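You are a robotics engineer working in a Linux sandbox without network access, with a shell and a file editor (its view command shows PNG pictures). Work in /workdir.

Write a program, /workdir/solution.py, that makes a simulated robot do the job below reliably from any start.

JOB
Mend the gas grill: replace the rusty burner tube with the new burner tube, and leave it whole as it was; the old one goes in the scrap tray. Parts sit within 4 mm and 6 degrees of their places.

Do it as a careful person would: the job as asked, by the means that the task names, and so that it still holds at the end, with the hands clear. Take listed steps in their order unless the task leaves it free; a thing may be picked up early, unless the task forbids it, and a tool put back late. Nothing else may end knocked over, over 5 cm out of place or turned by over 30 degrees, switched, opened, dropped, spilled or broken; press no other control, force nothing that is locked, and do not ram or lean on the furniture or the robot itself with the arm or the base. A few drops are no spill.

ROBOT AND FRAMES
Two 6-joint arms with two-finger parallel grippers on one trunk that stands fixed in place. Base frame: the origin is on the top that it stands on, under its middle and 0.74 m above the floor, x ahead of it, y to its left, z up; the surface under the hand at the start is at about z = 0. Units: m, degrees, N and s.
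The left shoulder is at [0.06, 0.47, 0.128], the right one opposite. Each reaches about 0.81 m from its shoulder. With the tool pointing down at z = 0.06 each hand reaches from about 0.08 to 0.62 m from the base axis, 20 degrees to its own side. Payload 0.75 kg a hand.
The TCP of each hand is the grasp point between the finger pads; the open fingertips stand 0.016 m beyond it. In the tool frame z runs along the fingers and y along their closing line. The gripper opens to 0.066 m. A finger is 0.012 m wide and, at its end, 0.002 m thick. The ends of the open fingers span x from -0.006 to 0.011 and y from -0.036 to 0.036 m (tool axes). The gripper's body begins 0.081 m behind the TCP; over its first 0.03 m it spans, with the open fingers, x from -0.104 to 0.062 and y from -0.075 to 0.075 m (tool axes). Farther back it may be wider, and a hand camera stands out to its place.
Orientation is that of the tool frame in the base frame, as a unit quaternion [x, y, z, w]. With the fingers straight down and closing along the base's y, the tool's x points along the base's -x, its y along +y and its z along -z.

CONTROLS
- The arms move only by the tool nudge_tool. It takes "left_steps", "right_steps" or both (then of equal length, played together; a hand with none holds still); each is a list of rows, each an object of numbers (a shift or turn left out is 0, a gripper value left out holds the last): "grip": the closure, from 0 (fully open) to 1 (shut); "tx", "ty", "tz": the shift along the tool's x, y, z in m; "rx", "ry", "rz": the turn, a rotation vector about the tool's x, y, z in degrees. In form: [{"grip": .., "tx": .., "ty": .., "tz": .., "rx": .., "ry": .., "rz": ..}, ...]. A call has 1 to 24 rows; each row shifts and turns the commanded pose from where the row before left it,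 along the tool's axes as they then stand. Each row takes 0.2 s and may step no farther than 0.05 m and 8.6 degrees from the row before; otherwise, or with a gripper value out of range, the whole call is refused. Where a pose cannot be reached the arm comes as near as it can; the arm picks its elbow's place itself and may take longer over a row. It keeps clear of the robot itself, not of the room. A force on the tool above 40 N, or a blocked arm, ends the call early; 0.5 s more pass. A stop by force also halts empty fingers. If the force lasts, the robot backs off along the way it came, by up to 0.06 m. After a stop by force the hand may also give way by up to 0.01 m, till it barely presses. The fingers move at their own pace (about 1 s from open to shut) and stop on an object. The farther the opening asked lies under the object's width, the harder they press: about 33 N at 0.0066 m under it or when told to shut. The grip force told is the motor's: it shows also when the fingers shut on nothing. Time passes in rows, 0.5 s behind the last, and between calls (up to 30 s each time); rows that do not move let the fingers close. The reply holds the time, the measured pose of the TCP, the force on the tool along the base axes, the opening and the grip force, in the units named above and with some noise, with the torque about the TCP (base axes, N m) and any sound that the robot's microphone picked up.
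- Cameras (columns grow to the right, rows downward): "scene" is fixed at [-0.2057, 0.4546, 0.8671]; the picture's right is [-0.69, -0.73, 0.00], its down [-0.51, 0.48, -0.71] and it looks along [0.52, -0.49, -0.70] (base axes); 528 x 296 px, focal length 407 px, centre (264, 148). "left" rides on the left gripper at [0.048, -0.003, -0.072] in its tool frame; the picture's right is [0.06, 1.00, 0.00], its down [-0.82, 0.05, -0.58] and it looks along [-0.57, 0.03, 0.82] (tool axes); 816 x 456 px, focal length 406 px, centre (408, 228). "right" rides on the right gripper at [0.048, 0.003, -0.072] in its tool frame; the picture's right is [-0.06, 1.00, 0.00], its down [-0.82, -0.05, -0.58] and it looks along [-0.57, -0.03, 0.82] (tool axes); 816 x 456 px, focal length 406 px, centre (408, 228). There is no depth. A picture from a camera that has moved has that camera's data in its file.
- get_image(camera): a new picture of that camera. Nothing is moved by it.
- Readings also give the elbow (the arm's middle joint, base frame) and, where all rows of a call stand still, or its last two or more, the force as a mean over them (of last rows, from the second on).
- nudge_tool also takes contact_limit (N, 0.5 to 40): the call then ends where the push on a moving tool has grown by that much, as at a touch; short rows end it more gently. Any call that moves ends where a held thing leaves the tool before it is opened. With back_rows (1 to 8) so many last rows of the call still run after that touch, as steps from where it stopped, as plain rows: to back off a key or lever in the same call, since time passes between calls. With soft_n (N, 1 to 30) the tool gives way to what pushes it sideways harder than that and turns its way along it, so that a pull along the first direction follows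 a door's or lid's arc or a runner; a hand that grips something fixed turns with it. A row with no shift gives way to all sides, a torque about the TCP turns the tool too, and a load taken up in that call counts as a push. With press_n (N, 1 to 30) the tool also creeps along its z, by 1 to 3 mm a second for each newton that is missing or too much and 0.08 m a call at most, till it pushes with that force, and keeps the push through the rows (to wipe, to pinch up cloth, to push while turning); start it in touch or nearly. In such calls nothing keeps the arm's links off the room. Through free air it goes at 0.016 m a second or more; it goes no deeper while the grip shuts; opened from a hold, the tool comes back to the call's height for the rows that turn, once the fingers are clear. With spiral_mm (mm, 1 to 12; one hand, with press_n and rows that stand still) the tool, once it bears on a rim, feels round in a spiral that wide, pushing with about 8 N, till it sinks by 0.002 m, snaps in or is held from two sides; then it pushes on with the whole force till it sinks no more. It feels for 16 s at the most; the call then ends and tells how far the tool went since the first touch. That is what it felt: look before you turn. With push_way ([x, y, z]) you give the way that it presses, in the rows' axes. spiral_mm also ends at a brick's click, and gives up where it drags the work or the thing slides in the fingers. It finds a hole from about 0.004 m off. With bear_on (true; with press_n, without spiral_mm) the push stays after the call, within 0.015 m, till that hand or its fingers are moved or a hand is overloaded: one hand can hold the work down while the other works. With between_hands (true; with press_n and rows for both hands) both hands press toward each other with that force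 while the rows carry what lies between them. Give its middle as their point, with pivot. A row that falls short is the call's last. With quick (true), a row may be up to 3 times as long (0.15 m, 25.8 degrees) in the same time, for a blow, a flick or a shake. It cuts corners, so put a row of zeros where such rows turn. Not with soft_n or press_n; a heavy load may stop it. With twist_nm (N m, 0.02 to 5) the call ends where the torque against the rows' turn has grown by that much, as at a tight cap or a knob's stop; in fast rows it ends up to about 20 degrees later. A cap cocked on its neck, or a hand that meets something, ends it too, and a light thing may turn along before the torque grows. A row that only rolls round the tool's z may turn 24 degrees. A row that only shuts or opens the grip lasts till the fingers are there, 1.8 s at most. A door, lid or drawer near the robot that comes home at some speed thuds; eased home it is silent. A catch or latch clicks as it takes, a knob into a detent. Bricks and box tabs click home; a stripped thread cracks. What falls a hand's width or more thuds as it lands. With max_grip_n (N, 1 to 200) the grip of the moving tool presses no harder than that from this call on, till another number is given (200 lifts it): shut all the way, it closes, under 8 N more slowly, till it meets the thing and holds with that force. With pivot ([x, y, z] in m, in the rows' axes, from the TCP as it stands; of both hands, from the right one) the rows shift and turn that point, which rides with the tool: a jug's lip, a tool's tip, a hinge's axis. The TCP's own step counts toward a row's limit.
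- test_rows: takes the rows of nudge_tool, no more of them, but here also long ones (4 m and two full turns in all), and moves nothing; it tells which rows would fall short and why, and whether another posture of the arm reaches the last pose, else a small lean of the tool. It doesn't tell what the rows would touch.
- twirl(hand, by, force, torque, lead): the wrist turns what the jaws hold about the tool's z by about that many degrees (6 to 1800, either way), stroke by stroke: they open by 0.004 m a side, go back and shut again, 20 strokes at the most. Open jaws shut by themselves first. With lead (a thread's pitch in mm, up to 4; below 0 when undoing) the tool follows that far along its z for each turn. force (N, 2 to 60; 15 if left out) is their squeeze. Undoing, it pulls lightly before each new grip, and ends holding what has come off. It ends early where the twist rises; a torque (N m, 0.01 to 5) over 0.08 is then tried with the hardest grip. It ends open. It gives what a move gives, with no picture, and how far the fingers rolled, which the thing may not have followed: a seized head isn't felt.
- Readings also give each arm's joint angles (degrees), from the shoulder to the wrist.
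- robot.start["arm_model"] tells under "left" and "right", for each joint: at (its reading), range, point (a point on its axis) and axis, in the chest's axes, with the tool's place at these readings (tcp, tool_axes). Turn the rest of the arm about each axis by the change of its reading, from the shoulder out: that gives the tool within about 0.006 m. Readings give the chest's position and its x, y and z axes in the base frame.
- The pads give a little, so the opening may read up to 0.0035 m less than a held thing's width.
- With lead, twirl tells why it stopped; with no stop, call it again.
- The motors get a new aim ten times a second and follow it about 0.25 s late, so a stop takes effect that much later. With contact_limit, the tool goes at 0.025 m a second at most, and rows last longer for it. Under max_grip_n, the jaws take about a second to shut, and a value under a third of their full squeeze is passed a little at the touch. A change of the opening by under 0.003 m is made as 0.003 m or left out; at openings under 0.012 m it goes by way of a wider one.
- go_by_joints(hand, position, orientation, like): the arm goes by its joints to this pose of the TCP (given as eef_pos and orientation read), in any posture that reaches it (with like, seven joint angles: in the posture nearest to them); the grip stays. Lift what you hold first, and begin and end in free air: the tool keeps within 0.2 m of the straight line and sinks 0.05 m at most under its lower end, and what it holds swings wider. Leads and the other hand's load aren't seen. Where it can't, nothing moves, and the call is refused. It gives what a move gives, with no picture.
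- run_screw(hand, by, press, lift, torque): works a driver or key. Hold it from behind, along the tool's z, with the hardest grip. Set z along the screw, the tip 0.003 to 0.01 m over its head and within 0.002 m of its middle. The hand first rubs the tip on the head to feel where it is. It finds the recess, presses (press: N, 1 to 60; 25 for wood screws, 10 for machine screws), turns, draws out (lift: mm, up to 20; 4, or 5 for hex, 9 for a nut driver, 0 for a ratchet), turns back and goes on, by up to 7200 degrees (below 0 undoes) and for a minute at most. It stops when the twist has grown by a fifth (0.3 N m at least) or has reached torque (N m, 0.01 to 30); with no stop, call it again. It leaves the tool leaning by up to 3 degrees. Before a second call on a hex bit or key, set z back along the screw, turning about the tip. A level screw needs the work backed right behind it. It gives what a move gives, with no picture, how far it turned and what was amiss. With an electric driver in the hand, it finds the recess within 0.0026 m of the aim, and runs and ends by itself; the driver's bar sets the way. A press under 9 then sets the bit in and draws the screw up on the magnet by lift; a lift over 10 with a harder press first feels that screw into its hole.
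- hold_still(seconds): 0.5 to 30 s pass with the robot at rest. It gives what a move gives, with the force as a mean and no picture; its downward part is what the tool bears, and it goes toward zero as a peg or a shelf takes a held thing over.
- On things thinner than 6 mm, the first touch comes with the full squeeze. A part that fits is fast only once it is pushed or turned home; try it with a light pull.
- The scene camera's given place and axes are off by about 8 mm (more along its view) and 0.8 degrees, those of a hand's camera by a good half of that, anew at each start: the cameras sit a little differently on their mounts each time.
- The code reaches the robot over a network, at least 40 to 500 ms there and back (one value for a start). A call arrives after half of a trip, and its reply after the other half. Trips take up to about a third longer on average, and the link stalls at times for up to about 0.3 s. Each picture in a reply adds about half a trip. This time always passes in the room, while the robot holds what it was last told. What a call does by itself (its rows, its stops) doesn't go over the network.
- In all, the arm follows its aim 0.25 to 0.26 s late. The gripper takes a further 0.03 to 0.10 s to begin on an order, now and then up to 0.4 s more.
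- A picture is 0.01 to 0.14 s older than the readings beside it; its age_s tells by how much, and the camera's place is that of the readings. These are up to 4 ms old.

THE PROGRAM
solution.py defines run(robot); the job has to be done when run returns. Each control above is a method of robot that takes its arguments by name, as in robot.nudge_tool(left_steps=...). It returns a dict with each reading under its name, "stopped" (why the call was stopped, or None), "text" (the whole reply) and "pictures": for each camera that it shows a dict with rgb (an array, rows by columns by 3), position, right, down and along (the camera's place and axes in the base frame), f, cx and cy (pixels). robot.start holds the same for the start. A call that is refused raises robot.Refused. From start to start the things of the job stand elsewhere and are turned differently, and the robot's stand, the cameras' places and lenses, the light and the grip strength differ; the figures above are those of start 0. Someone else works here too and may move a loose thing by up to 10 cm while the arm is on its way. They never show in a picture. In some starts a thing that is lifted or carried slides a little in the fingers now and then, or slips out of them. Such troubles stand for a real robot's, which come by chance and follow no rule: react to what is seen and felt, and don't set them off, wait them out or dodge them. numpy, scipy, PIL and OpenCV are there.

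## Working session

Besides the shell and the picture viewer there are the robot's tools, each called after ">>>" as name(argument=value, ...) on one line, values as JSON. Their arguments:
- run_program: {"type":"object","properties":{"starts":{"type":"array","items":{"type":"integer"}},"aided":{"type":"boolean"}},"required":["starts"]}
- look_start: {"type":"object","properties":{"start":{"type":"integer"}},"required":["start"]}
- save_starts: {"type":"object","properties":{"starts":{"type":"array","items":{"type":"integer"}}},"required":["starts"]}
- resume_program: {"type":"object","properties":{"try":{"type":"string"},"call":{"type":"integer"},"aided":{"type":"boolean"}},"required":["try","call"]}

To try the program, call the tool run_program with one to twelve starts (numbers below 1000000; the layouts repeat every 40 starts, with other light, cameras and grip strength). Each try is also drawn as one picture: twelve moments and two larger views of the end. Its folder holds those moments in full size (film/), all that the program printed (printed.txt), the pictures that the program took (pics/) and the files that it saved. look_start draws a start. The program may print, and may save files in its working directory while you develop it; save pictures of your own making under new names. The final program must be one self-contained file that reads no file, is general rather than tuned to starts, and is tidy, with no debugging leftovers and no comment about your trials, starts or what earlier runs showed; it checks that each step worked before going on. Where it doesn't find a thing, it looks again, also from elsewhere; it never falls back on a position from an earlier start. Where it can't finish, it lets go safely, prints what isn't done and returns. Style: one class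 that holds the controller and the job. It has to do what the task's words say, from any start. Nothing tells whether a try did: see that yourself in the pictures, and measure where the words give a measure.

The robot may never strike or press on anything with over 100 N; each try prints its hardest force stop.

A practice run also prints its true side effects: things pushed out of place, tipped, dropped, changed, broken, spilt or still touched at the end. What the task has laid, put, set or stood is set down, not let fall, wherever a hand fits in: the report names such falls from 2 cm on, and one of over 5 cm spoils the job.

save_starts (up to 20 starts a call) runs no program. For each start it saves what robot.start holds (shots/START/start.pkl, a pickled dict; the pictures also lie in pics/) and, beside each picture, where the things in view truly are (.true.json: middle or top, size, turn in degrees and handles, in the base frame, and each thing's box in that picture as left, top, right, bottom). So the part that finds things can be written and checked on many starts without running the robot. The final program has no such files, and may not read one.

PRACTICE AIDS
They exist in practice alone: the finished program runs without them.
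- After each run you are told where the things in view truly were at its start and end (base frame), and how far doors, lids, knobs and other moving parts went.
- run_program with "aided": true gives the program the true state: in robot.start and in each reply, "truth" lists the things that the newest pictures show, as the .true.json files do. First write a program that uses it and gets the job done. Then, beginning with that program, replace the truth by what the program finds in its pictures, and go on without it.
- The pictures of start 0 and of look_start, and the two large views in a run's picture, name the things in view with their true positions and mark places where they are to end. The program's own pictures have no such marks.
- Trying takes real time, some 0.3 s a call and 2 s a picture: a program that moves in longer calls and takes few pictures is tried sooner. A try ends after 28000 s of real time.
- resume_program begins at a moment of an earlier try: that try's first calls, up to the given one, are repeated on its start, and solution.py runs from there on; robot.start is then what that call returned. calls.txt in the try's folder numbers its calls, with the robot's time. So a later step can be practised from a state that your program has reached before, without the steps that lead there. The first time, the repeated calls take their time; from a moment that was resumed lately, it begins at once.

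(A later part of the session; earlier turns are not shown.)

```bash
cd /workdir; wc -l src/*.py dev/devtail.py; cat src/00_head.py src/10_vision.py
```

```text
  119 src/00_head.py
  259 src/10_vision.py
  213 src/20_models.py
  206 src/25_plan.py
  249 src/30_control.py
   92 src/35_find.py
   59 src/40_choose.py
  173 src/45_job.py
   79 dev/devtail.py
 1449 total
"""Replace the rusty burner tube of a gas grill with two arms and their hand cameras.

Poses are 4 x 4 matrices in the base frame, lengths are metres, angles are degrees.
"""
from itertools import permutations, product
from types import SimpleNamespace

import cv2
import numpy as np
from numpy.linalg import inv, norm
from scipy.optimize import least_squares
from scipy.spatial.transform import Rotation

HANDS = ("left", "right")


# ---------------------------------------------------------------- geometry

def shift(x=0.0, y=0.0, z=0.0):
    """A translation; the arguments may be arrays."""
    x, y, z = np.broadcast_arrays(x, y, z)
    pose = np.tile(np.eye(4), x.shape + (1, 1))
    pose[..., :3, 3] = np.stack([x, y, z], -1)
    return pose


def turn(axis, angle):
    """A rotation about "x", "y" or "z"; the angle may be an array."""
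    angle = np.radians(angle)
    i, j = {"x": (1, 2), "y": (2, 0), "z": (0, 1)}[axis]
    pose = np.tile(np.eye(4), np.shape(angle) + (1, 1))
    pose[..., i, i] = pose[..., j, j] = np.cos(angle)
    pose[..., j, i] = np.sin(angle)
    pose[..., i, j] = -np.sin(angle)
    return pose


def from_vector(v):
    """The pose with translation v[:3] and rotation vector v[3:] in radians."""
    pose = shift(*v[:3])
    pose[:3, :3] = cv2.Rodrigues(np.array(v[3:], float))[0]
    return pose


def to_vector(pose):
    return np.r_[pose[:3, 3], Rotation.from_matrix(pose[:3, :3]).as_rotvec()]


def apply(pose, points):
    return points @ np.swapaxes(pose[..., :3, :3], -1, -2) + pose[..., None, :3, 3]


def gap(a, b):
    """Distance and angle between two poses."""
    v = to_vector(inv(a) @ b)
    return norm(v[:3]), np.degrees(norm(v[3:]))


def yaw_of(pose):
    return np.degrees(np.arctan2(pose[1, 0], pose[0, 0]))


def tilt_of(pose):
    return np.degrees(np.arccos(np.clip(pose[2, 2], -1, 1)))


def flat(x, y, yaw, z=0.0):
    return shift(x, y, z) @ turn("z", yaw)


def raised(pose, dz):
    return shift(z=dz) @ pose


def pointing_down(yaw, pitch=0.0, roll=0.0):
    """Tool axes that face the direction yaw; pitch swings the fingertips forward."""
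    return turn("z", yaw) @ turn("y", -pitch) @ turn("x", roll) @ turn("y", 180)


# ---------------------------------------------------------------- the arms

SHOULDER = {"left": np.array([0.06, 0.47, 0.128]), "right": np.array([0.06, -0.47, 0.128])}
UPPER_ARM = (0.05955, 0.3)
FOREARM = 0.3
WRIST_TO_TCP = 0.2
JOINT_LOW = np.array([-170, -100, 24.5, -120, 12, -170])
JOINT_HIGH = np.array([170, 67, 165, 120, 123, 170])
FULL_OPENING = 0.066


def forward(hand, q):
    """Pose of the TCP for joint angles q[..., 6]."""
    q = np.moveaxis(np.asarray(q, float), -1, 0)
    return (shift(*SHOULDER[hand]) @ turn("z", -q[0]) @ turn("y", q[1])
            @ shift(UPPER_ARM[0], 0, UPPER_ARM[1]) @ turn("y", q[2]) @ shift(z=FOREARM)
            @ turn("z", -q[3]) @ turn("y", q[4]) @ turn("z", -q[5]) @ shift(z=WRIST_TO_TCP))


def inverse(hand, pose):
    """Elbow-up joint angles for TCP poses; out of reach, the elbow comes out straight."""
    wrist = pose[..., :3, 3] - WRIST_TO_TCP * pose[..., :3, 2] - SHOULDER[hand]
    waist = -np.arctan2(wrist[..., 1], wrist[..., 0])
    upper, crank = np.hypot(*UPPER_ARM), np.arctan2(*UPPER_ARM)
    bend = np.arccos(np.clip(((wrist ** 2).sum(-1) - upper ** 2 - FOREARM ** 2)
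                             / (2 * upper * FOREARM), -1, 1))
    lean = (np.arctan2(np.hypot(wrist[..., 0], wrist[..., 1]), wrist[..., 2])
            - np.arctan2(FOREARM * np.sin(bend), upper + FOREARM * np.cos(bend)))
    m = turn("y", -np.degrees(lean + bend)) @ turn("z", np.degrees(waist)) @ pose
    return np.degrees(np.stack([
        waist, lean - crank, bend + crank, -np.arctan2(m[..., 1, 2], m[..., 0, 2]),
        np.arccos(np.clip(m[..., 2, 2], -1, 1)), -np.arctan2(m[..., 2, 1], -m[..., 2, 0])], -1))


def read_pose(reply, hand):
    pose = shift(*reply[hand + "_eef_pos"])
    pose[:3, :3] = Rotation.from_quat(reply[hand + "_orientation"]).as_matrix()
    return pose


# ---------------------------------------------------------------- seeing edges

GREY, RED, YELLOW, EITHER, STEEL, RUST = range(6)
POINT, TANGENT, BRIGHT, FACING = (slice(i, i + 3) for i in (0, 3, 6, 9))
RADIUS, CHANNEL = 12, 13


def edge(a, b, bright, count, channel=GREY, radius=0.0, facing=(0, 0, 0)):
    """Samples of a straight edge; bright points to the side with more of the channel.

    With a radius it is one flank of a bright round bar whose axis runs from a to b.
    With facing, it shows only to a camera on that side.
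    """
    a, b = np.array(a, float), np.array(b, float)
    points = a + np.outer((np.arange(count) + 0.5) / count, b - a)
    rest = np.r_[(b - a) / norm(b - a), bright, facing, radius, channel]
    return np.c_[points, np.tile(rest, (count, 1))]


def bar(a, b, radius, count, channel=GREY):
    return np.vstack([edge(a, b, (0, 0, 0), count, channel, s * radius) for s in (-1, 1)])


def spot(centre, u, v, count):
    """Samples round a dark ellipse with the half axes u and v."""
    angles = np.arange(count) * 2 * np.pi / count
    rays = np.outer(np.cos(angles), u) + np.outer(np.sin(angles), v)
    sides = np.outer(-np.sin(angles), u) + np.outer(np.cos(angles), v)
    normal = np.cross(u, v)
    return np.vstack([edge(centre + ray - side, centre + ray + side, ray, 1,
                           facing=normal / norm(normal)) for ray, side in zip(rays, sides)])


def moved(model, pose):
    model = model.copy()
    model[:, POINT] = apply(pose, model[:, POINT])
    for column in (TANGENT, BRIGHT, FACING):
        model[:, column] = model[:, column] @ pose[:3, :3].T
    return model


def gradients(rgb, blur):
    """For grey, red and yellow, the gradient of a measure that hardly depends on the light."""
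    r, g, b = np.moveaxis(cv2.GaussianBlur(rgb.astype(np.float32), (0, 0), blur), -1, 0)
    grey = (r + g + b) / 3
    channels = (60 * np.log(grey + 25), 120 * (r - (g + b) / 2) / (grey + 60),
                100 * ((r + g) / 2 - b) / (grey + 60))
    return [np.dstack([cv2.Sobel(c, cv2.CV_32F, 1, 0), cv2.Sobel(c, cv2.CV_32F, 0, 1)]) / 8
            for c in channels]


def make_view(picture):
    axes = Rotation.from_matrix(np.c_[picture["right"], picture["down"], picture["along"]])
    pose = shift(*picture["position"])
    pose[:3, :3] = axes.as_matrix()
    rgb = np.ascontiguousarray(picture["rgb"])
    return SimpleNamespace(rgb=rgb, pose=pose, f=picture["f"], slopes=gradients(rgb, 0.6),
                           centre=np.array([picture["cx"], picture["cy"]]) - 0.5,
                           hidden=np.zeros(rgb.shape[:2], np.uint8), tint=np.ones(3))


def pixels(view, points):
    """Where points in the camera's frame show in its picture."""
    depth = points[..., 2:]
    return np.where(depth > 0.015, view.f * points[..., :2] / np.maximum(depth, 0.015)
                    + view.centre, -1000.0)


def sample(image, uv, outside=0, mode=cv2.INTER_LINEAR):
    return cv2.remap(image, uv.astype(np.float32), None, mode, borderValue=outside)


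def hide(view, points, margin=4):
    """Mark the convex outline of points in the base frame as hidden from the view."""
    points = apply(inv(view.pose), points)
    points[:, 2] = np.maximum(points[:, 2], 0.016)
    outline = cv2.convexHull(pixels(view, points).astype(np.int32))
    cv2.fillConvexPoly(view.hidden, outline, 1)
    cv2.polylines(view.hidden, [outline], True, 1, 2 * margin)


def outline_in(view, model, pose):
    """Points in the camera's frame, their normals in the picture and whether they face it."""
    model = moved(model, inv(view.pose) @ pose)
    points, radius = model[:, POINT], model[:, RADIUS]
    across = np.cross(model[:, TANGENT], points)
    across /= norm(across, axis=1, keepdims=True) + 1e-12
    side = np.where(radius != 0, -np.sign(radius), np.sign((across * model[:, BRIGHT]).sum(1)))
    normals = across[:, :2] / (norm(across[:, :2], axis=1, keepdims=True) + 1e-12)
    facing = -(model[:, FACING] * points).sum(1) / norm(points, axis=1)
    shows = (facing > 0.3) | ~model[:, FACING].any(1)
    return points + across * radius[:, None], normals * side[:, None], shows


def match_edges(view, model, pose, reach):
    """Look along each sample's normal, reach pixels either way, for the edge it stands for."""
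    points, normals, shows = outline_in(view, model, pose)
    uv = pixels(view, points)
    steps = np.arange(-reach - 0.5, reach + 0.6, 0.5)
    rays = uv[:, None] + normals[:, None] * steps[:, None]
    strength = np.zeros(rays.shape[:2])
    for channel in np.unique(model[:, CHANNEL]).astype(int):
        rows = model[:, CHANNEL] == channel
        nx, ny = normals[rows].T[:, :, None]
        for source in ((GREY, RED) if channel == EITHER else (channel,)):
            gx, gy = np.moveaxis(sample(view.slopes[source], rays[rows], 0, cv2.INTER_CUBIC), -1, 0)
            along = np.abs(gx * nx + gy * ny) if channel == EITHER else gx * nx + gy * ny
            strength[rows] += np.maximum(along - np.abs(gx * ny - gy * nx), 0)
    hidden = sample(view.hidden, rays, 1, cv2.INTER_NEAREST) > 0
    strength[hidden] = 0
    before, here, after = strength[:, :-2], strength[:, 1:-1], strength[:, 2:]
    peaks = (here >= before) & (here > after) & (here > 1.5)
    merit = peaks * np.sqrt(here) * np.exp(-0.85 * (steps[1:-1] / reach) ** 2)
    best = np.arange(len(uv)), merit.argmax(1)
    curve = np.minimum(before[best] - 2 * here[best] + after[best], -1e-6)
    offset = steps[1:-1][best[1]] + 0.25 * (before[best] - after[best]) / curve
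    shows &= ~hidden[:, len(steps) // 2]
    return uv + normals * offset[:, None], normals, shows & (merit[best] > 0), shows


def fit(view, model, pose, frame, sigma, reaches, start=np.zeros(6)):
    """Move the model onto the picture's edges.

    The pose may change by about sigma (metres, degrees) along and round the axes of frame.
    """
    sigma = np.r_[sigma[:3], np.radians(sigma[3:])]
    v, local = start * sigma, inv(frame) @ pose
    hits, shows = np.zeros(0), np.zeros(1)
    for reach in reaches:
        found, normals, good, shows = match_edges(view, model, frame @ from_vector(v) @ local, reach)
        if good.sum() < 6:
            hits = np.zeros(0)
            break
        found, normals, used = found[good], normals[good], model[good]
        scale = max(0.8, reach / 4)
        axes = inv(view.pose) @ frame
        for _ in range(3):
            points = outline_in(view, used, frame @ from_vector(v) @ local)[0]
            miss = ((pixels(view, points) - found) * normals).sum(1)
            pull = np.c_[normals, -(normals * points[:, :2]).sum(1) / points[:, 2]]
            pull = (pull * view.f / points[:, 2:]) @ axes[:3, :3]
            slope = np.c_[pull, np.cross(apply(inv(axes), points) - v[:3], pull)]
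            weight = 1 / (1 + (miss / scale) ** 2) / (2 * scale) ** 2
            normal = (slope.T * weight) @ slope + np.diag(sigma ** -2)
            v = v - np.linalg.solve(normal, (slope.T * weight) @ miss + v / sigma ** 2)
        hits = np.exp(-0.5 * (miss / 1.2) ** 2)
    return SimpleNamespace(pose=frame @ from_vector(v) @ local, hits=hits.sum(),
                           share=hits.sum() / max(shows.sum(), 20),
                           merit=hits.sum() - 0.3 * shows.sum() - 0.5 * norm(v / sigma) ** 2)


def best_fit(view, model, pose, frame, sigma, reaches, tries):
    """The best of several fits, begun from scattered poses."""
    starts = np.random.default_rng(0).normal(size=(tries, 6)) * (np.arange(tries) > 0)[:, None]
    return max((fit(view, model, pose, frame, sigma, reaches, s) for s in starts),
               key=lambda result: result.merit)


def top_view(view, centre, half, z, cell):
    """The picture drawn onto the level z round centre, and which cells it really shows."""
    ticks = np.arange(-round(half / cell), round(half / cell) + 1) * cell
    x, y = np.meshgrid(centre[0] + ticks, centre[1] + ticks)
    uv = pixels(view, apply(inv(view.pose), np.dstack([x, y, np.full_like(x, z)])))
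    distance = norm(view.pose[:3, 3] - (centre[0], centre[1], z))
    smooth = cv2.GaussianBlur(view.rgb, (0, 0), max(0.3, 0.35 * cell * view.f / distance))
    return sample(smooth, uv), sample(view.hidden, uv, 1, cv2.INTER_NEAREST) == 0


def is_rust(view, rgb):
    r, g, b = np.moveaxis((rgb + 8.0) / view.tint, -1, 0)
    return (r > 1.3 * g) & (r < 2.4 * g) & (g > 1.1 * b) & (g < 1.8 * b) & (rgb.min(-1) < 180)


def is_yellow(view, rgb):
    r, g, b = np.moveaxis((rgb + 8.0) / view.tint, -1, 0)
    return (g > 1.5 * b) & (r < 1.6 * g)


def stripes(view, rgb, channel, normal, cell):
    """How much each cell of a top view lies on a stripe of steel or rust as wide as a tube."""
    levels = np.log((rgb + 8.0) / view.tint)
    tone = is_rust(view, rgb) if channel == RUST else 2 * levels.min(-1) - levels.max(-1)
    tone = cv2.GaussianBlur(tone.astype(np.float32), (0, 0), 0.004 / cell)
    step = np.round(normal * 0.024 / cell).astype(int)
    rise = np.maximum(tone - np.maximum(np.roll(tone, step, (1, 0)), np.roll(tone, -step, (1, 0))), 0)
    return rise / (rise + 0.15) - 0.2


def borders(slopes, channel, normal, slack):
    """How much each cell of a top view lies within slack cells of an edge with that normal."""
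    (nx, ny), total = normal, 0
    for source in ((GREY, RED) if channel == EITHER else (channel,)):
        gx, gy = np.moveaxis(slopes[source], -1, 0)
        along = np.abs(gx * nx + gy * ny) if channel == EITHER else gx * nx + gy * ny
        total = total + np.maximum(along - 1.5 * np.abs(gx * ny - gy * nx), 0)
    total = cv2.dilate((total / (total + 3)).astype(np.float32), np.ones((2 * slack + 1,) * 2))
    return total - cv2.blur(total, (15, 15)) / 2 - 0.1


def scan(view, model, z, centre, half, yaws, count, cell=0.002, slack=1):
    """Slide and turn a model that rests at height z over a square; return its best poses."""
    model = moved(model, shift(z=z))
    level = np.median(model[:, 2])
    size = round(half / cell)
    side, pad = 2 * size + 1, round((norm(model[:, :2], axis=1).max() + 0.06) / cell)
    rgb, shown = top_view(view, centre, (size + pad) * cell, level, cell)
    shown = cv2.erode(shown.astype(np.uint8), np.ones((2 * slack + 3,) * 2)).astype(np.float32)
    slopes, responses = gradients(rgb, 0.5), {}

    def response(channel, octant):
        if (channel, octant) not in responses:
            normal = np.array([np.cos(octant * np.pi / 8), np.sin(octant * np.pi / 8)])
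            responses[channel, octant] = shown * (
                stripes(view, rgb, channel, normal, cell) if channel in (STEEL, RUST)
                else borders(slopes, channel, normal, slack))
        return responses[channel, octant]

    eye = view.pose[:3, 3]
    scores = np.zeros((len(yaws), side, side), np.float32)
    for score, yaw in zip(scores, yaws):
        points, normals, shows = outline_in(view, model, flat(*centre[:2], yaw))
        marks = []
        for ray in (points, points + 1e-4 * np.c_[-normals[:, 1], normals[:, 0], 0 * shows]):
            ray = ray @ view.pose[:3, :3].T
            marks.append(eye[:2] + ray[:, :2] * (level - eye[2]) / ray[:, 2:])
        run = marks[1] - marks[0]
        octants = np.round(np.arctan2(run[:, 0], -run[:, 1]) * 8 / np.pi).astype(int) % 16
        cells = np.clip(np.round((marks[0] - centre[:2]) / cell).astype(int), -pad, pad) + pad
        for (i, j), octant, channel in zip(cells[shows], octants[shows], model[shows, CHANNEL]):
            score += response(int(channel), octant)[j:j + side, i:i + side]
    poses = []
    for _ in range(count):
        k, j, i = np.unravel_index(scores.argmax(), scores.shape)
        poses.append(flat(centre[0] + (i - size) * cell, centre[1] + (j - size) * cell, yaws[k], z))
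        near = np.abs((np.asarray(yaws) - yaws[k] + 90) % 180 - 90) < 10
        scores[near, max(j - 5, 0):j + 6, max(i - 5, 0):i + 6] = -np.inf
    return poses


def reaches_for(view, pose, distance):
    """How many pixels to search, round by round, for something up to that far from pose."""
    first = np.clip(distance * view.f / norm(view.pose[:3, 3] - pose[:3, 3]), 5, 30)
    return [round(first), round(0.6 * first), max(round(0.3 * first), 3), 3, 2]


def colours_at(view, points):
    """The colours at those of the points, in the base frame, that the view shows."""
    uv = pixels(view, apply(inv(view.pose), points))[None]
    return sample(view.rgb, uv)[sample(view.hidden, uv, 1, cv2.INTER_NEAREST) == 0]


def hide_fingers(view, opening):
    """Mark the fingers as hidden; they are grey, so their colour is the camera's tint."""
    for side in (-1, 1):
        hide(view, apply(view.tool, finger_hull(opening, side)))
    grey = view.rgb[cv2.erode(view.hidden, np.ones((25, 25))) > 0] + 8.0
    view.tint = np.median(grey / grey[:, 1:2], axis=0)
```

```bash
cd /workdir; cat src/20_models.py src/25_plan.py
```

```text
# ---------------------------------------------------------------- the things

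RIM = (0.166, 0.116, 0.128)
HALF_PITCH = 0.084


def rim_edges():
    a, b, z = RIM
    return np.vstack([edge((s * a, -b, z), (s * a, b, z), (s, 0, 0), 30, RED) for s in (-1, 1)]
                     + [edge((-a, s * b, z), (a, s * b, z), (0, s, 0), 40, RED) for s in (-1, 1)])


def grate_edges():
    rows = [bar((-0.07, y, 0.0155), (0.07, y, 0.0155), 0.0024, 8) for y in np.arange(-5, 6) * 0.022]
    for s in (-1, 1):
        rows.append(edge((s * 0.08, -0.112, 0.018), (s * 0.08, 0.112, 0.018), (-s, 0, 0), 40))
        rows += [edge((s * 0.074, y - 0.006, 0.018), (s * 0.074, y + 0.006, 0.018), (s, 0, 0), 2)
                 for y in np.arange(-4.5, 5) * 0.022]
        rows += [edge((s * 0.074, e * 0.114, 0.018), (s * 0.08, e * 0.114, 0.018), (0, -e, 0), 3)
                 for e in (-1, 1)]
    return np.vstack(rows)


def shield_edges():
    rows = []
    for s in (-1, 1):
        for y in np.arange(-2, 3) * 0.0492:
            rows += [edge((s * 0.026, y + e * 0.0146, 0.0129), (s * 0.002, y + e * 0.0146, 0.025),
                          (0, -e, 0), 5) for e in (-1, 1)]
            rows.append(edge((s * 0.0281, y - 0.014, 0.0119), (s * 0.0281, y + 0.014, 0.0119),
                             (-s, 0, 0), 6, EITHER))
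        for y in np.arange(-1.5, 2) * 0.0492:
            rows += [edge((s * x, y - 0.008, 0.0118), (s * x, y + 0.008, 0.0118), (s * e, 0, 0), 3)
                     for x, e in ((0.0281, -1), (0.0259, 1))]
    return np.vstack(rows)


def tube_edges():
    """The collar with its window lies toward -y, the tab with its hole toward +y."""
    rows = [bar((0, -0.076, 0.013), (0, 0.06, 0.013), 0.01106, 24, EITHER),
            bar((0, -0.106, 0.013), (0, -0.082, 0.013), 0.013, 5, EITHER),
            edge((-0.011, 0.0693, 0.0238), (0.011, 0.0693, 0.0238), (0, 1, 0), 20, EITHER),
            edge((-0.014, 0.1095, 0.0025), (0.014, 0.1095, 0.0025), (0, -1, 0), 8, EITHER),
            spot(np.array([0, 0.0983, 0.0025]), (0.0035, 0, 0), (0, 0.0035, 0), 10)]
    rows[-2][:, FACING], rows[-1][:, FACING] = (0, 0.21, 0.98), (0, 0.37, 0.93)
    ports = np.vstack([spot(np.array([0, k * 0.008, 0.0111]), (0.00104, 0, 0), (0, 0.00104, 0),
                            8 if abs(k) == 8 else 4) for k in range(-8, 9)])
    ports[:, FACING] *= 1.6
    for s in (-1, 1):
        rows += [moved(ports, shift(z=0.013) @ turn("y", s * 38)),
                 edge((s * 0.0141, 0.088, 0.0025), (s * 0.0141, 0.1095, 0.0025), (-s, 0, 0), 6, EITHER),
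                 edge((s * 0.0038, -0.1017, 0.0258), (s * 0.0038, -0.0863, 0.0258), (s, 0, 0), 6),
                 edge((-0.0038, s * 0.0077 - 0.094, 0.0258), (0.0038, s * 0.0077 - 0.094, 0.0258),
                      (0, s, 0), 6)]
    return np.vstack(rows)


def finger_edges(opening):
    rows = []
    for s in (-1, 1):
        y = s * opening / 2
        rows += [edge((-0.0022, y, 0.016), (-0.019, y + s * 0.0047, -0.03), (0, -s, 0), 20),
                 edge((0.0077, y, 0.016), (-0.0022, y, 0.016), (0, -s, 0), 8),
                 edge((0.0077, y + s * 0.0017, 0.016), (0.0139, y + s * 0.0153, -0.015),
                      (1, 0, 0.3), 20)]
    return np.vstack(rows)


def finger_hull(opening, side):
    """Corners, in the tool's frame, of what a finger hides from its camera."""
    corners = np.array([(-0.0022, 0, 0.016), (0.0077, 0, 0.016), (0.0077, 0.0017, 0.016),
                        (-0.026, 0.0068, -0.05), (0.0185, 0.0255, -0.038), (0.012, 0.06, -0.05),
                        (-0.026, 0.09, -0.05)])
    return (corners + (0, opening / 2, 0)) * (1, side, 1)


def tray_edges():
    a, b, z = 0.06, 0.14, 0.028
    return np.vstack([edge((s * a, 0.01 - b, z), (s * a, b - 0.01, z), (-s, 0, 0), 30, YELLOW)
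                      for s in (-1, 1)]
                     + [edge((0.01 - a, s * b, z), (a - 0.01, s * b, z), (0, -s, 0), 15, YELLOW)
                        for s in (-1, 1)])


def box_corners(size):
    """Corners of a box of half width, half length and height that stands on its origin."""
    return np.array(list(product((-size[0], size[0]), (-size[1], size[1]), (0, size[2]))))


def make_tray():
    return SimpleNamespace(name="scrap tray", edges=tray_edges(), size=(0.06, 0.14, 0.028), period=0,
                           turns=(0, 180), pose=None, seen=False)


def make_part(grasps, **facts):
    """A part of the grill.

    seat is its pose in the grill, and up to entry above that it can touch what guides it there.
    The fingers come opened to spread and close on width. Its pattern repeats along y with period.
    solids are boxes that hide what lies behind it. Each grasp is a pose of the TCP in the part's
    frame, its cost and whether the hand fits into the firebox that way.
    """
    part = SimpleNamespace(**facts, pose=None, seen=False, held=None, untouched=True)
    part.grasps, part.awkward, part.narrow = (np.array(column) for column in zip(*grasps))
    part.shunned = {hand: np.zeros(len(grasps)) for hand in HANDS}
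    part.corners = box_corners(part.size)
    part.solids = facts.get("solids", [part.corners])
    part.outline = np.array(list(product((-1, 0, 1), np.linspace(-1, 1, 9), [0]))) * part.size
    return part


def make_grate():
    grasps = [(shift(0, y, 0.0155) @ pointing_down(facing, pitch, roll) @ shift(z=-0.0065),
               (pitch / 35) ** 2 + (roll / 8) ** 2 + 10 * abs(y), True)
              for facing, pitch, roll, y in product((0, 180), (0, 8, 16, 24), (-5, 0, 5),
                                                    (-0.022, 0, 0.022))]
    solids = ([box_corners((0.08, 0.0025, 0.005)) + (0, k * 0.022, 0.013) for k in range(-5, 6)]
              + [box_corners((0.003, 0.114, 0.006)) + (s * 0.077, 0, 0.012) for s in (-1, 1)])
    return make_part(grasps, name="grate", edges=grate_edges(), size=(0.08, 0.114, 0.018),
                     solids=solids, seat=shift(HALF_PITCH, 0, 0.107), entry=0.013, offcentre=0,
                     spread=0.058, width=0.0466, period=0.022, turns=(0, 180), rolls=(0,))


def make_shield():
    grasps = [(shift(0, y, 0.008) @ pointing_down(facing, pitch) @ shift(z=-0.012),
               (pitch / 35) ** 2 + 25 * abs(y), True)
              for facing, pitch, y in product((90, -90), (0, 7, 14, 21), (-0.012, 0, 0.012))]
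    return make_part(grasps, name="heat shield", edges=shield_edges(), size=(0.028, 0.113, 0.026),
                     seat=shift(HALF_PITCH, 0, 0.075), entry=0.016, offcentre=0,
                     spread=FULL_OPENING, width=0.0556, period=0.0492, turns=(0, 180), rolls=(0,))


def make_tube(name):
    grasps = [(shift(0, y, 0.013) @ pointing_down(facing, pitch, roll)
               @ shift(z=-0.0065 - (roll / 240) ** 2),
               (pitch / 35) ** 2 + (roll / 12) ** 2 + 60 * abs(y), pitch <= 15 and abs(roll) <= 7)
              for facing, pitch, roll, y in product((90, -90), (0, 7, 15, 28), (-16, -7, 0, 7, 16),
                                                    (-0.008, 0, 0.008))]
    return make_part(grasps, name=name, edges=tube_edges(), size=(0.014, 0.11, 0.026),
                     seat=shift(HALF_PITCH, 0.004, 0.046), entry=0.024, offcentre=0.004,
                     spread=0.042, width=0.0205, period=0.008, turns=(0,), rolls=range(-45, 46, 15))


def rustiness(view, tube):
    """For points on the back of a tube at that pose, whether they show the colour of rust."""
    back = np.array(list(product(np.linspace(-0.008, 0.008, 9), np.linspace(-0.1, 0.07, 170), [0.02])))
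    return is_rust(view, colours_at(view, apply(tube, back)))


def yellowness(view, tray):
    floor = np.array(list(product(np.linspace(-0.04, 0.04, 9), np.linspace(-0.12, 0.12, 25), [0.004])))
    return is_yellow(view, colours_at(view, apply(tray, floor)))


def share_of(flags):
    return flags.sum() / max(len(flags), 1)


def track(view, thing, pose, frame, sigma, trusted=False):
    """Fit a thing near pose, also one step of its pattern to either side.

    A trusted pose is not given up for such a step as long as it suits the picture.
    """
    if trusted:
        first = best_fit(view, thing.edges, pose, frame, sigma, reaches_for(view, pose, 0.002), 4)
        if first.share > 0.6 and abs((inv(pose) @ first.pose)[1, 3]) < 0.0025:
            return first
    first = best_fit(view, thing.edges, pose, frame, sigma, reaches_for(view, pose, 2.5 * max(sigma[:3])), 6)
    if not thing.period or first.share < 0.3:
        return first
    results = [fit(view, thing.edges, first.pose @ shift(y=k * thing.period), frame, sigma, (3, 2))
               for k in (-1, 0, 1)]
    return max(results, key=lambda r: r.merit - 3 * norm(r.pose[:3, 3] - pose[:3, 3]) / thing.period)


def track_in_hand(view, part):
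    """Fit a held part; it may have slid, swung or rolled between the pads."""
    pose, pads = view.tool @ part.held, view.tool @ shift(z=0.007)
    edges = part.edges.copy()
    edges[~edges[:, FACING].any(1), CHANNEL] = EITHER
    part = SimpleNamespace(**{**vars(part), "edges": edges})
    sigma = (0.0015, 0.001, 0.0015, 2, 1.5, 1)
    result = track(view, part, pose, pads, sigma, trusted=True)
    if result.share > 0.6:
        return result
    axis = shift(z=part.size[2] / 2)
    starts = [pads @ shift(x, 0, z) @ turn("y", swing) @ inv(pads) @ pose @ axis @ turn("y", roll) @ inv(axis)
              for x, z, swing, roll in product((0,) if part.rolls[1:] else (-0.008, 0, 0.008), (0, 0.004),
                                               (-30, -20, -12, -6, 0, 6, 12, 20, 30), part.rolls)]
    sigma = (0.003, 0.001, 0.002, 6 if part.rolls[1:] else 2, 4, 1)
    results = [fit(view, part.edges[::2], start, pads, sigma, (20, 12, 6, 3)) for start in starts]
    results = [track(view, part, r.pose, pads, sigma) for r in sorted(results, key=lambda r: -r.merit)[:3]]
    return max(results, key=lambda r: r.merit)


def alike(thing, pose, other):
    """Of the poses that look the same for a thing, the one that is turned most like other."""
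    return min((pose @ turn("z", yaw) for yaw in thing.turns), key=lambda p: gap(p, other)[1])


def sits(part, pose, goal, within=0.0025):
    """Whether no corner of the part at pose is farther than within from where it is at goal."""
    miss = apply(alike(part, pose, goal), part.corners) - apply(goal, part.corners)
    return np.abs(miss[:, 2]).max() < within and norm(miss[:, :2], axis=1).max() < within + 0.0015


OTHER_HALF = np.vstack([rim_edges(), moved(grate_edges(), shift(-HALF_PITCH, 0, 0.107))])
WHOLE_GRILL = np.vstack([OTHER_HALF, moved(grate_edges(), shift(HALF_PITCH, 0, 0.107))])
GRILL_BOXES = ((0.173, 0.123, 0.128), (0.206, 0.055, 0.11), (0.16, 0.136, 0.1), (0.1, 0.156, 0.09))
ROBOT_BOXES = [(shift(x=-0.1), (0.115, 0.025, 1)), (shift(), (0.045, 0.045, 0.09))] + [
    (flat(*SHOULDER[hand][:2], yaw), (0.11, 0.05, 1)) for hand in HANDS for yaw in (0, 45, 90, 135)]


# ---------------------------------------------------------------- planning

LONGEST_REACH = 0.599
WIDEST_BEARING = 75
CARRY_HEIGHT = 0.146
STRAIGHT_RISE = 0.03
LEANS = (0, 4, 8, 12, 16, 20)
IMPOSSIBLE = 30
HANDOVER_COST = 2.5
SEAT, TABLE, TRAY = "seat", "table", "tray"
MAP_CENTRE, MAP_HALF, MAP_CELL = np.array([0.3, 0.0]), 0.8, 0.005
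MAP_SHAPE = (2 * round(MAP_HALF / MAP_CELL) + 1,) * 2
MAP_LEVELS = (0.034, 0.114, 0.134)


def wrist_of(hand, tools):
    return tools[..., :3, 3] - WRIST_TO_TCP * tools[..., :3, 2] - SHOULDER[hand]


def inward(hand, wrist):
    """How far the arm has swung from straight ahead toward the trunk."""
    return -np.sign(SHOULDER[hand][1]) * np.degrees(np.arctan2(wrist[..., 1], wrist[..., 0]))


def within_reach(hand, pose):
    """The pose, shifted on its level as far as the arm's length and the trunk demand."""
    wrist = wrist_of(hand, pose)
    radius = min(norm(wrist[:2]), np.sqrt(max(LONGEST_REACH ** 2 - wrist[2] ** 2, 0.01)))
    bearing = np.radians(min(inward(hand, wrist), WIDEST_BEARING)) * -np.sign(SHOULDER[hand][1])
    return shift(*(radius * np.array([np.cos(bearing), np.sin(bearing)]) - wrist[:2])) @ pose


def polar(hand, point):
    """Bearing and level distance of a point from a shoulder."""
    x, y = np.asarray(point)[:2] - SHOULDER[hand][:2]
    return np.degrees(np.arctan2(y, x)), np.hypot(x, y)


def arc(hand, start, goal):
    """Poses that swing round the shoulder, drawing in and rising early, reaching out late."""
    q0, q1 = inverse(hand, start), inverse(hand, goal)
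    spin = (q0[0] - q1[0]) + (q1[5] - q0[5])
    rest = goal[:3, :3] @ start[:3, :3].T @ turn("z", -spin)[:3, :3]
    spin += np.degrees(np.arctan2(rest[1, 0] - rest[0, 1], rest[0, 0] + rest[1, 1]))
    lean = to_vector(inv(turn("z", spin) @ start) @ goal)[3:]
    (b0, r0), (b1, r1) = polar(hand, start[:3, 3]), polar(hand, goal[:3, 3])
    z0, z1 = start[2, 3], goal[2, 3]
    inner, upper = min(r0, r1, 0.55 - 0.003 * min(abs(b1 - b0), 50)), max(z0, z1)
    length = np.radians(abs(b1 - b0)) * inner + 1.5 * (r0 + r1 - 2 * inner + abs(z1 - z0))
    count = 2 + int(max(length / 0.022, (abs(spin) + np.degrees(norm(lean))) / 4.2))
    poses = []
    for t in np.sin(np.arange(1, count) / count * np.pi / 2) ** 2:
        early, late = (1 - t) ** 3, t ** 3
        pose = turn("z", t * spin) @ start @ from_vector(np.r_[0, 0, 0, t * lean])
        pose[:3, 3] = (flat(*SHOULDER[hand][:2], b0 + t * (b1 - b0))
                       @ shift(inner + early * (r0 - inner) + late * (r1 - inner), 0,
                               upper + early * (z0 - upper) + late * (z1 - upper)))[:3, 3]
        poses.append(within_reach(hand, pose))
    return np.array(poses + [goal])


def lifted(hand, part, poses, lean, rise=None):
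    """The part on its way up from poses, by default at the height where it is carried.

    Once free of its seat it moves midway between the walls and leans, so that the wrist comes
    nearer to the shoulder.
    """
    top = np.maximum(CARRY_HEIGHT - poses[..., 2, 3], STRAIGHT_RISE + 0.01)
    rise = top if rise is None else np.minimum(rise, top)
    away = np.einsum("...i,...ij->...j", poses[..., :2, 3] - SHOULDER[hand][:2], poses[..., :2, :2])
    angle = lean * np.clip((rise - STRAIGHT_RISE) / (top - STRAIGHT_RISE), 0, 1) / norm(away, axis=-1)
    pitch, roll = np.clip(angle * away[..., 1], -10, 10), -angle * away[..., 0]
    dip = np.radians(part.size[1] * np.abs(pitch) + part.size[0] * np.abs(roll))
    middle = shift(0, np.interp(rise - STRAIGHT_RISE, (0, 0.02), (0, -part.offcentre)), part.size[2] / 2)
    return (shift(z=rise + dip) @ poses @ middle @ turn("x", pitch) @ turn("y", roll)
            @ shift(z=-part.size[2] / 2))


def stretch(hand, tools):
    """A cost that rises as the arm straightens or nears the trunk, and steeply where it cannot go."""
    wrist = wrist_of(hand, tools)
    reach, spare = norm(wrist, axis=-1), WIDEST_BEARING - inward(hand, wrist)
    return (np.maximum(10 * reach - 5, 0) ** 2 + 3000 * np.maximum(reach - LONGEST_REACH, 0)
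            + np.maximum(1 - spare / 3, 0) / 2 + 20 * np.maximum(-spare, 0))


def lift_costs(hand, part, poses, grasps):
    """For each lean, pose and grasp, what it costs to lift the part."""
    return np.array([stretch(hand, lifted(hand, part, poses, lean)[..., None, :, :] @ grasps) + lean / 25
                     for lean in LEANS])


def gripper_points(spread):
    """Points on the fingers, the camera and the underside of the gripper, in the tool's frame."""
    half = [(0.003, spread / 2 + 0.002, 0.016), (0.01, spread / 2 + 0.015, -0.015),
            (0, spread / 2 + 0.042, -0.05), (0.07, 0.022, -0.062), (0.062, 0.02, -0.081),
            (-0.104, 0.02, -0.081)] + [(x, 0.07, -0.081) for x in (-0.104, -0.05, 0.005, 0.062)]
    return np.vstack([half, np.array(half) * (1, -1, 1)])


def map_cells(points):
    cells = np.round((points[..., :2] - MAP_CENTRE + MAP_HALF) / MAP_CELL).astype(np.int32)
    return np.clip(cells, 0, MAP_SHAPE[0] - 1)


def footprints(boxes, above=0.0):
    """A map of the table that is 1 under the boxes that stand taller than above."""
    covered = np.zeros(MAP_SHAPE, np.uint8)
    for pose, size in boxes:
        corners = apply(pose, box_corners(size))
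        if corners[:, 2].max() > above:
            cv2.fillConvexPoly(covered, cv2.convexHull(map_cells(corners)), 1)
    return covered


def bare_table(views, boxes):
    """A map of the table between the boxes, and beyond them where a view shows its plain colour."""
    between = np.zeros(MAP_SHAPE, np.uint8)
    corners = [apply(pose, box_corners(np.add(size, 0.02))) for pose, size in boxes]
    cv2.fillConvexPoly(between, cv2.convexHull(map_cells(np.vstack(corners))), 1)
    x, y = np.meshgrid(*(np.linspace(c - MAP_HALF, c + MAP_HALF, MAP_SHAPE[0]) for c in MAP_CENTRE))
    bare, square = between.copy(), np.ones((5, 5))
    for view in views:
        for points in corners[len(ROBOT_BOXES):]:
            hide(view, points)
        rgb, shown = top_view(view, MAP_CENTRE, MAP_HALF, 0, MAP_CELL)
        r, g, b = np.moveaxis(np.log(cv2.medianBlur(rgb, 3) + 8.0), -1, 0)
        colour = np.dstack([g / 0.45, (r - g) / 0.05, (b - g) / 0.05])
        shown &= np.hypot(x - view.pose[0, 3], y - view.pose[1, 3]) < 0.5
        surely = shown & ((between > 0) | (np.hypot(x - view.pose[0, 3], y - view.pose[1, 3]) < 0.2))
        if surely.sum() > 200:
            plain = shown & (np.abs(colour - np.median(colour[surely], axis=0)).max(-1) < 1)
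            bare |= cv2.morphologyEx(plain.astype(np.uint8), cv2.MORPH_OPEN, square)
    return (cv2.erode(cv2.morphologyEx(bare, cv2.MORPH_CLOSE, square), np.ones((9, 9))) | between) > 0


def crowding_map(boxes, bare):
    """For each level over the table, what it costs to be near the boxes or off the bare table."""
    doubtful = cv2.GaussianBlur(1 - bare.astype(np.float32), (0, 0), 0.015 / MAP_CELL)
    layers = []
    for level, weight in zip((0,) + MAP_LEVELS, (4, 3, 3, 2)):
        room = cv2.distanceTransform(1 - footprints(boxes, level), cv2.DIST_L2, 5) * MAP_CELL
        layers.append(np.interp(room, (0, 0.005, 0.012, 0.025, 0.05), (20, 6, 1.5, 0.4, 0))
                      + weight * doubtful ** 2)
    return np.array(layers)


def crowding(costs, points):
    cells = map_cells(points)
    met = costs[np.searchsorted(MAP_LEVELS, points[..., 2]), cells[..., 1], cells[..., 0]]
    return met.max(-1) + met.mean(-1)


def effort(hand, part, poses, costs):
    """For each pose and grasp, what it costs to take or set the part there.

    costs is a crowding map, or None within the grill.
    """
    tools = poses[:, None] @ part.grasps
    q = inverse(hand, tools)
    beyond = np.maximum(JOINT_LOW + 8 - q, q - JOINT_HIGH + 8).clip(0)
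    beyond[..., 2] *= q[..., 2] > 90
    total = (stretch(hand, raised(tools, STRAIGHT_RISE)) + beyond.sum(-1) + (q[..., 5] / 250) ** 2
             + lift_costs(hand, part, poses, part.grasps).min(0))
    if costs is None:
        return total + stretch(hand, tools) + IMPOSSIBLE * ~part.narrow
    return total + crowding(costs, apply(tools, gripper_points(part.spread)))


def table_spots(part, hands, costs, count=1200):
    """Roomy places for the part on the table that these arms may reach, and their costs."""
    x, y = (a.ravel() for a in np.meshgrid(np.arange(0, 0.7, 0.015), np.arange(-0.7, 0.7, 0.015)))
    radii = np.array([np.hypot(x - SHOULDER[hand][0], y - SHOULDER[hand][1]) for hand in hands])
    near = (radii.min(0) > 0.27) & (radii.max(0) < (0.66 if len(set(hands)) > 1 else 0.5))
    poses = (shift(x[near], y[near])[:, None] @ turn("z", np.arange(0, 360, 15))).reshape(-1, 4, 4)
    crowded = crowding(costs, apply(poses, part.outline))
    guess = crowded + sum(np.maximum(10 * r[near] - 5, 0).repeat(24) ** 2 for r in radii)
    best = np.argsort(guess + np.random.default_rng(0).random(len(guess)))[:count]
    return poses[best], crowded[best]


def over(container, size, pose):
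    """Whether the middle of a thing lies within the outline of a container."""
    return bool((np.abs((inv(container) @ pose)[:2, 3]) < size[:2]).all())


def best_lean(hand, part, pose, grasp):
    return LEANS[lift_costs(hand, part, pose, grasp[None]).argmin()]


def cheapest(hand, part, poses, total, costs, place):
    """Of the moves with the least total, the best one when its way through the air counts too."""
    ways = []
    for index in np.argsort(total, axis=None)[:120:8]:
        i, j = np.unravel_index(index, total.shape)
        if ways and total[i, j] > min(way.cost for way in ways):
            break
        grasp = part.grasps[j]
        path = arc(hand, *(lifted(hand, part, pose, best_lean(hand, part, pose, grasp)) @ grasp
                           for pose in (part.pose, poses[i])))
        points = np.vstack([gripper_points(part.width), apply(inv(grasp), part.outline)])
        ways.append(SimpleNamespace(cost=total[i, j] + crowding(costs, apply(path, points)).max(),
                                    hand=hand, index=j, grasp=grasp, goal=poses[i], place=place))
    return min(ways, key=lambda way: way.cost)
```

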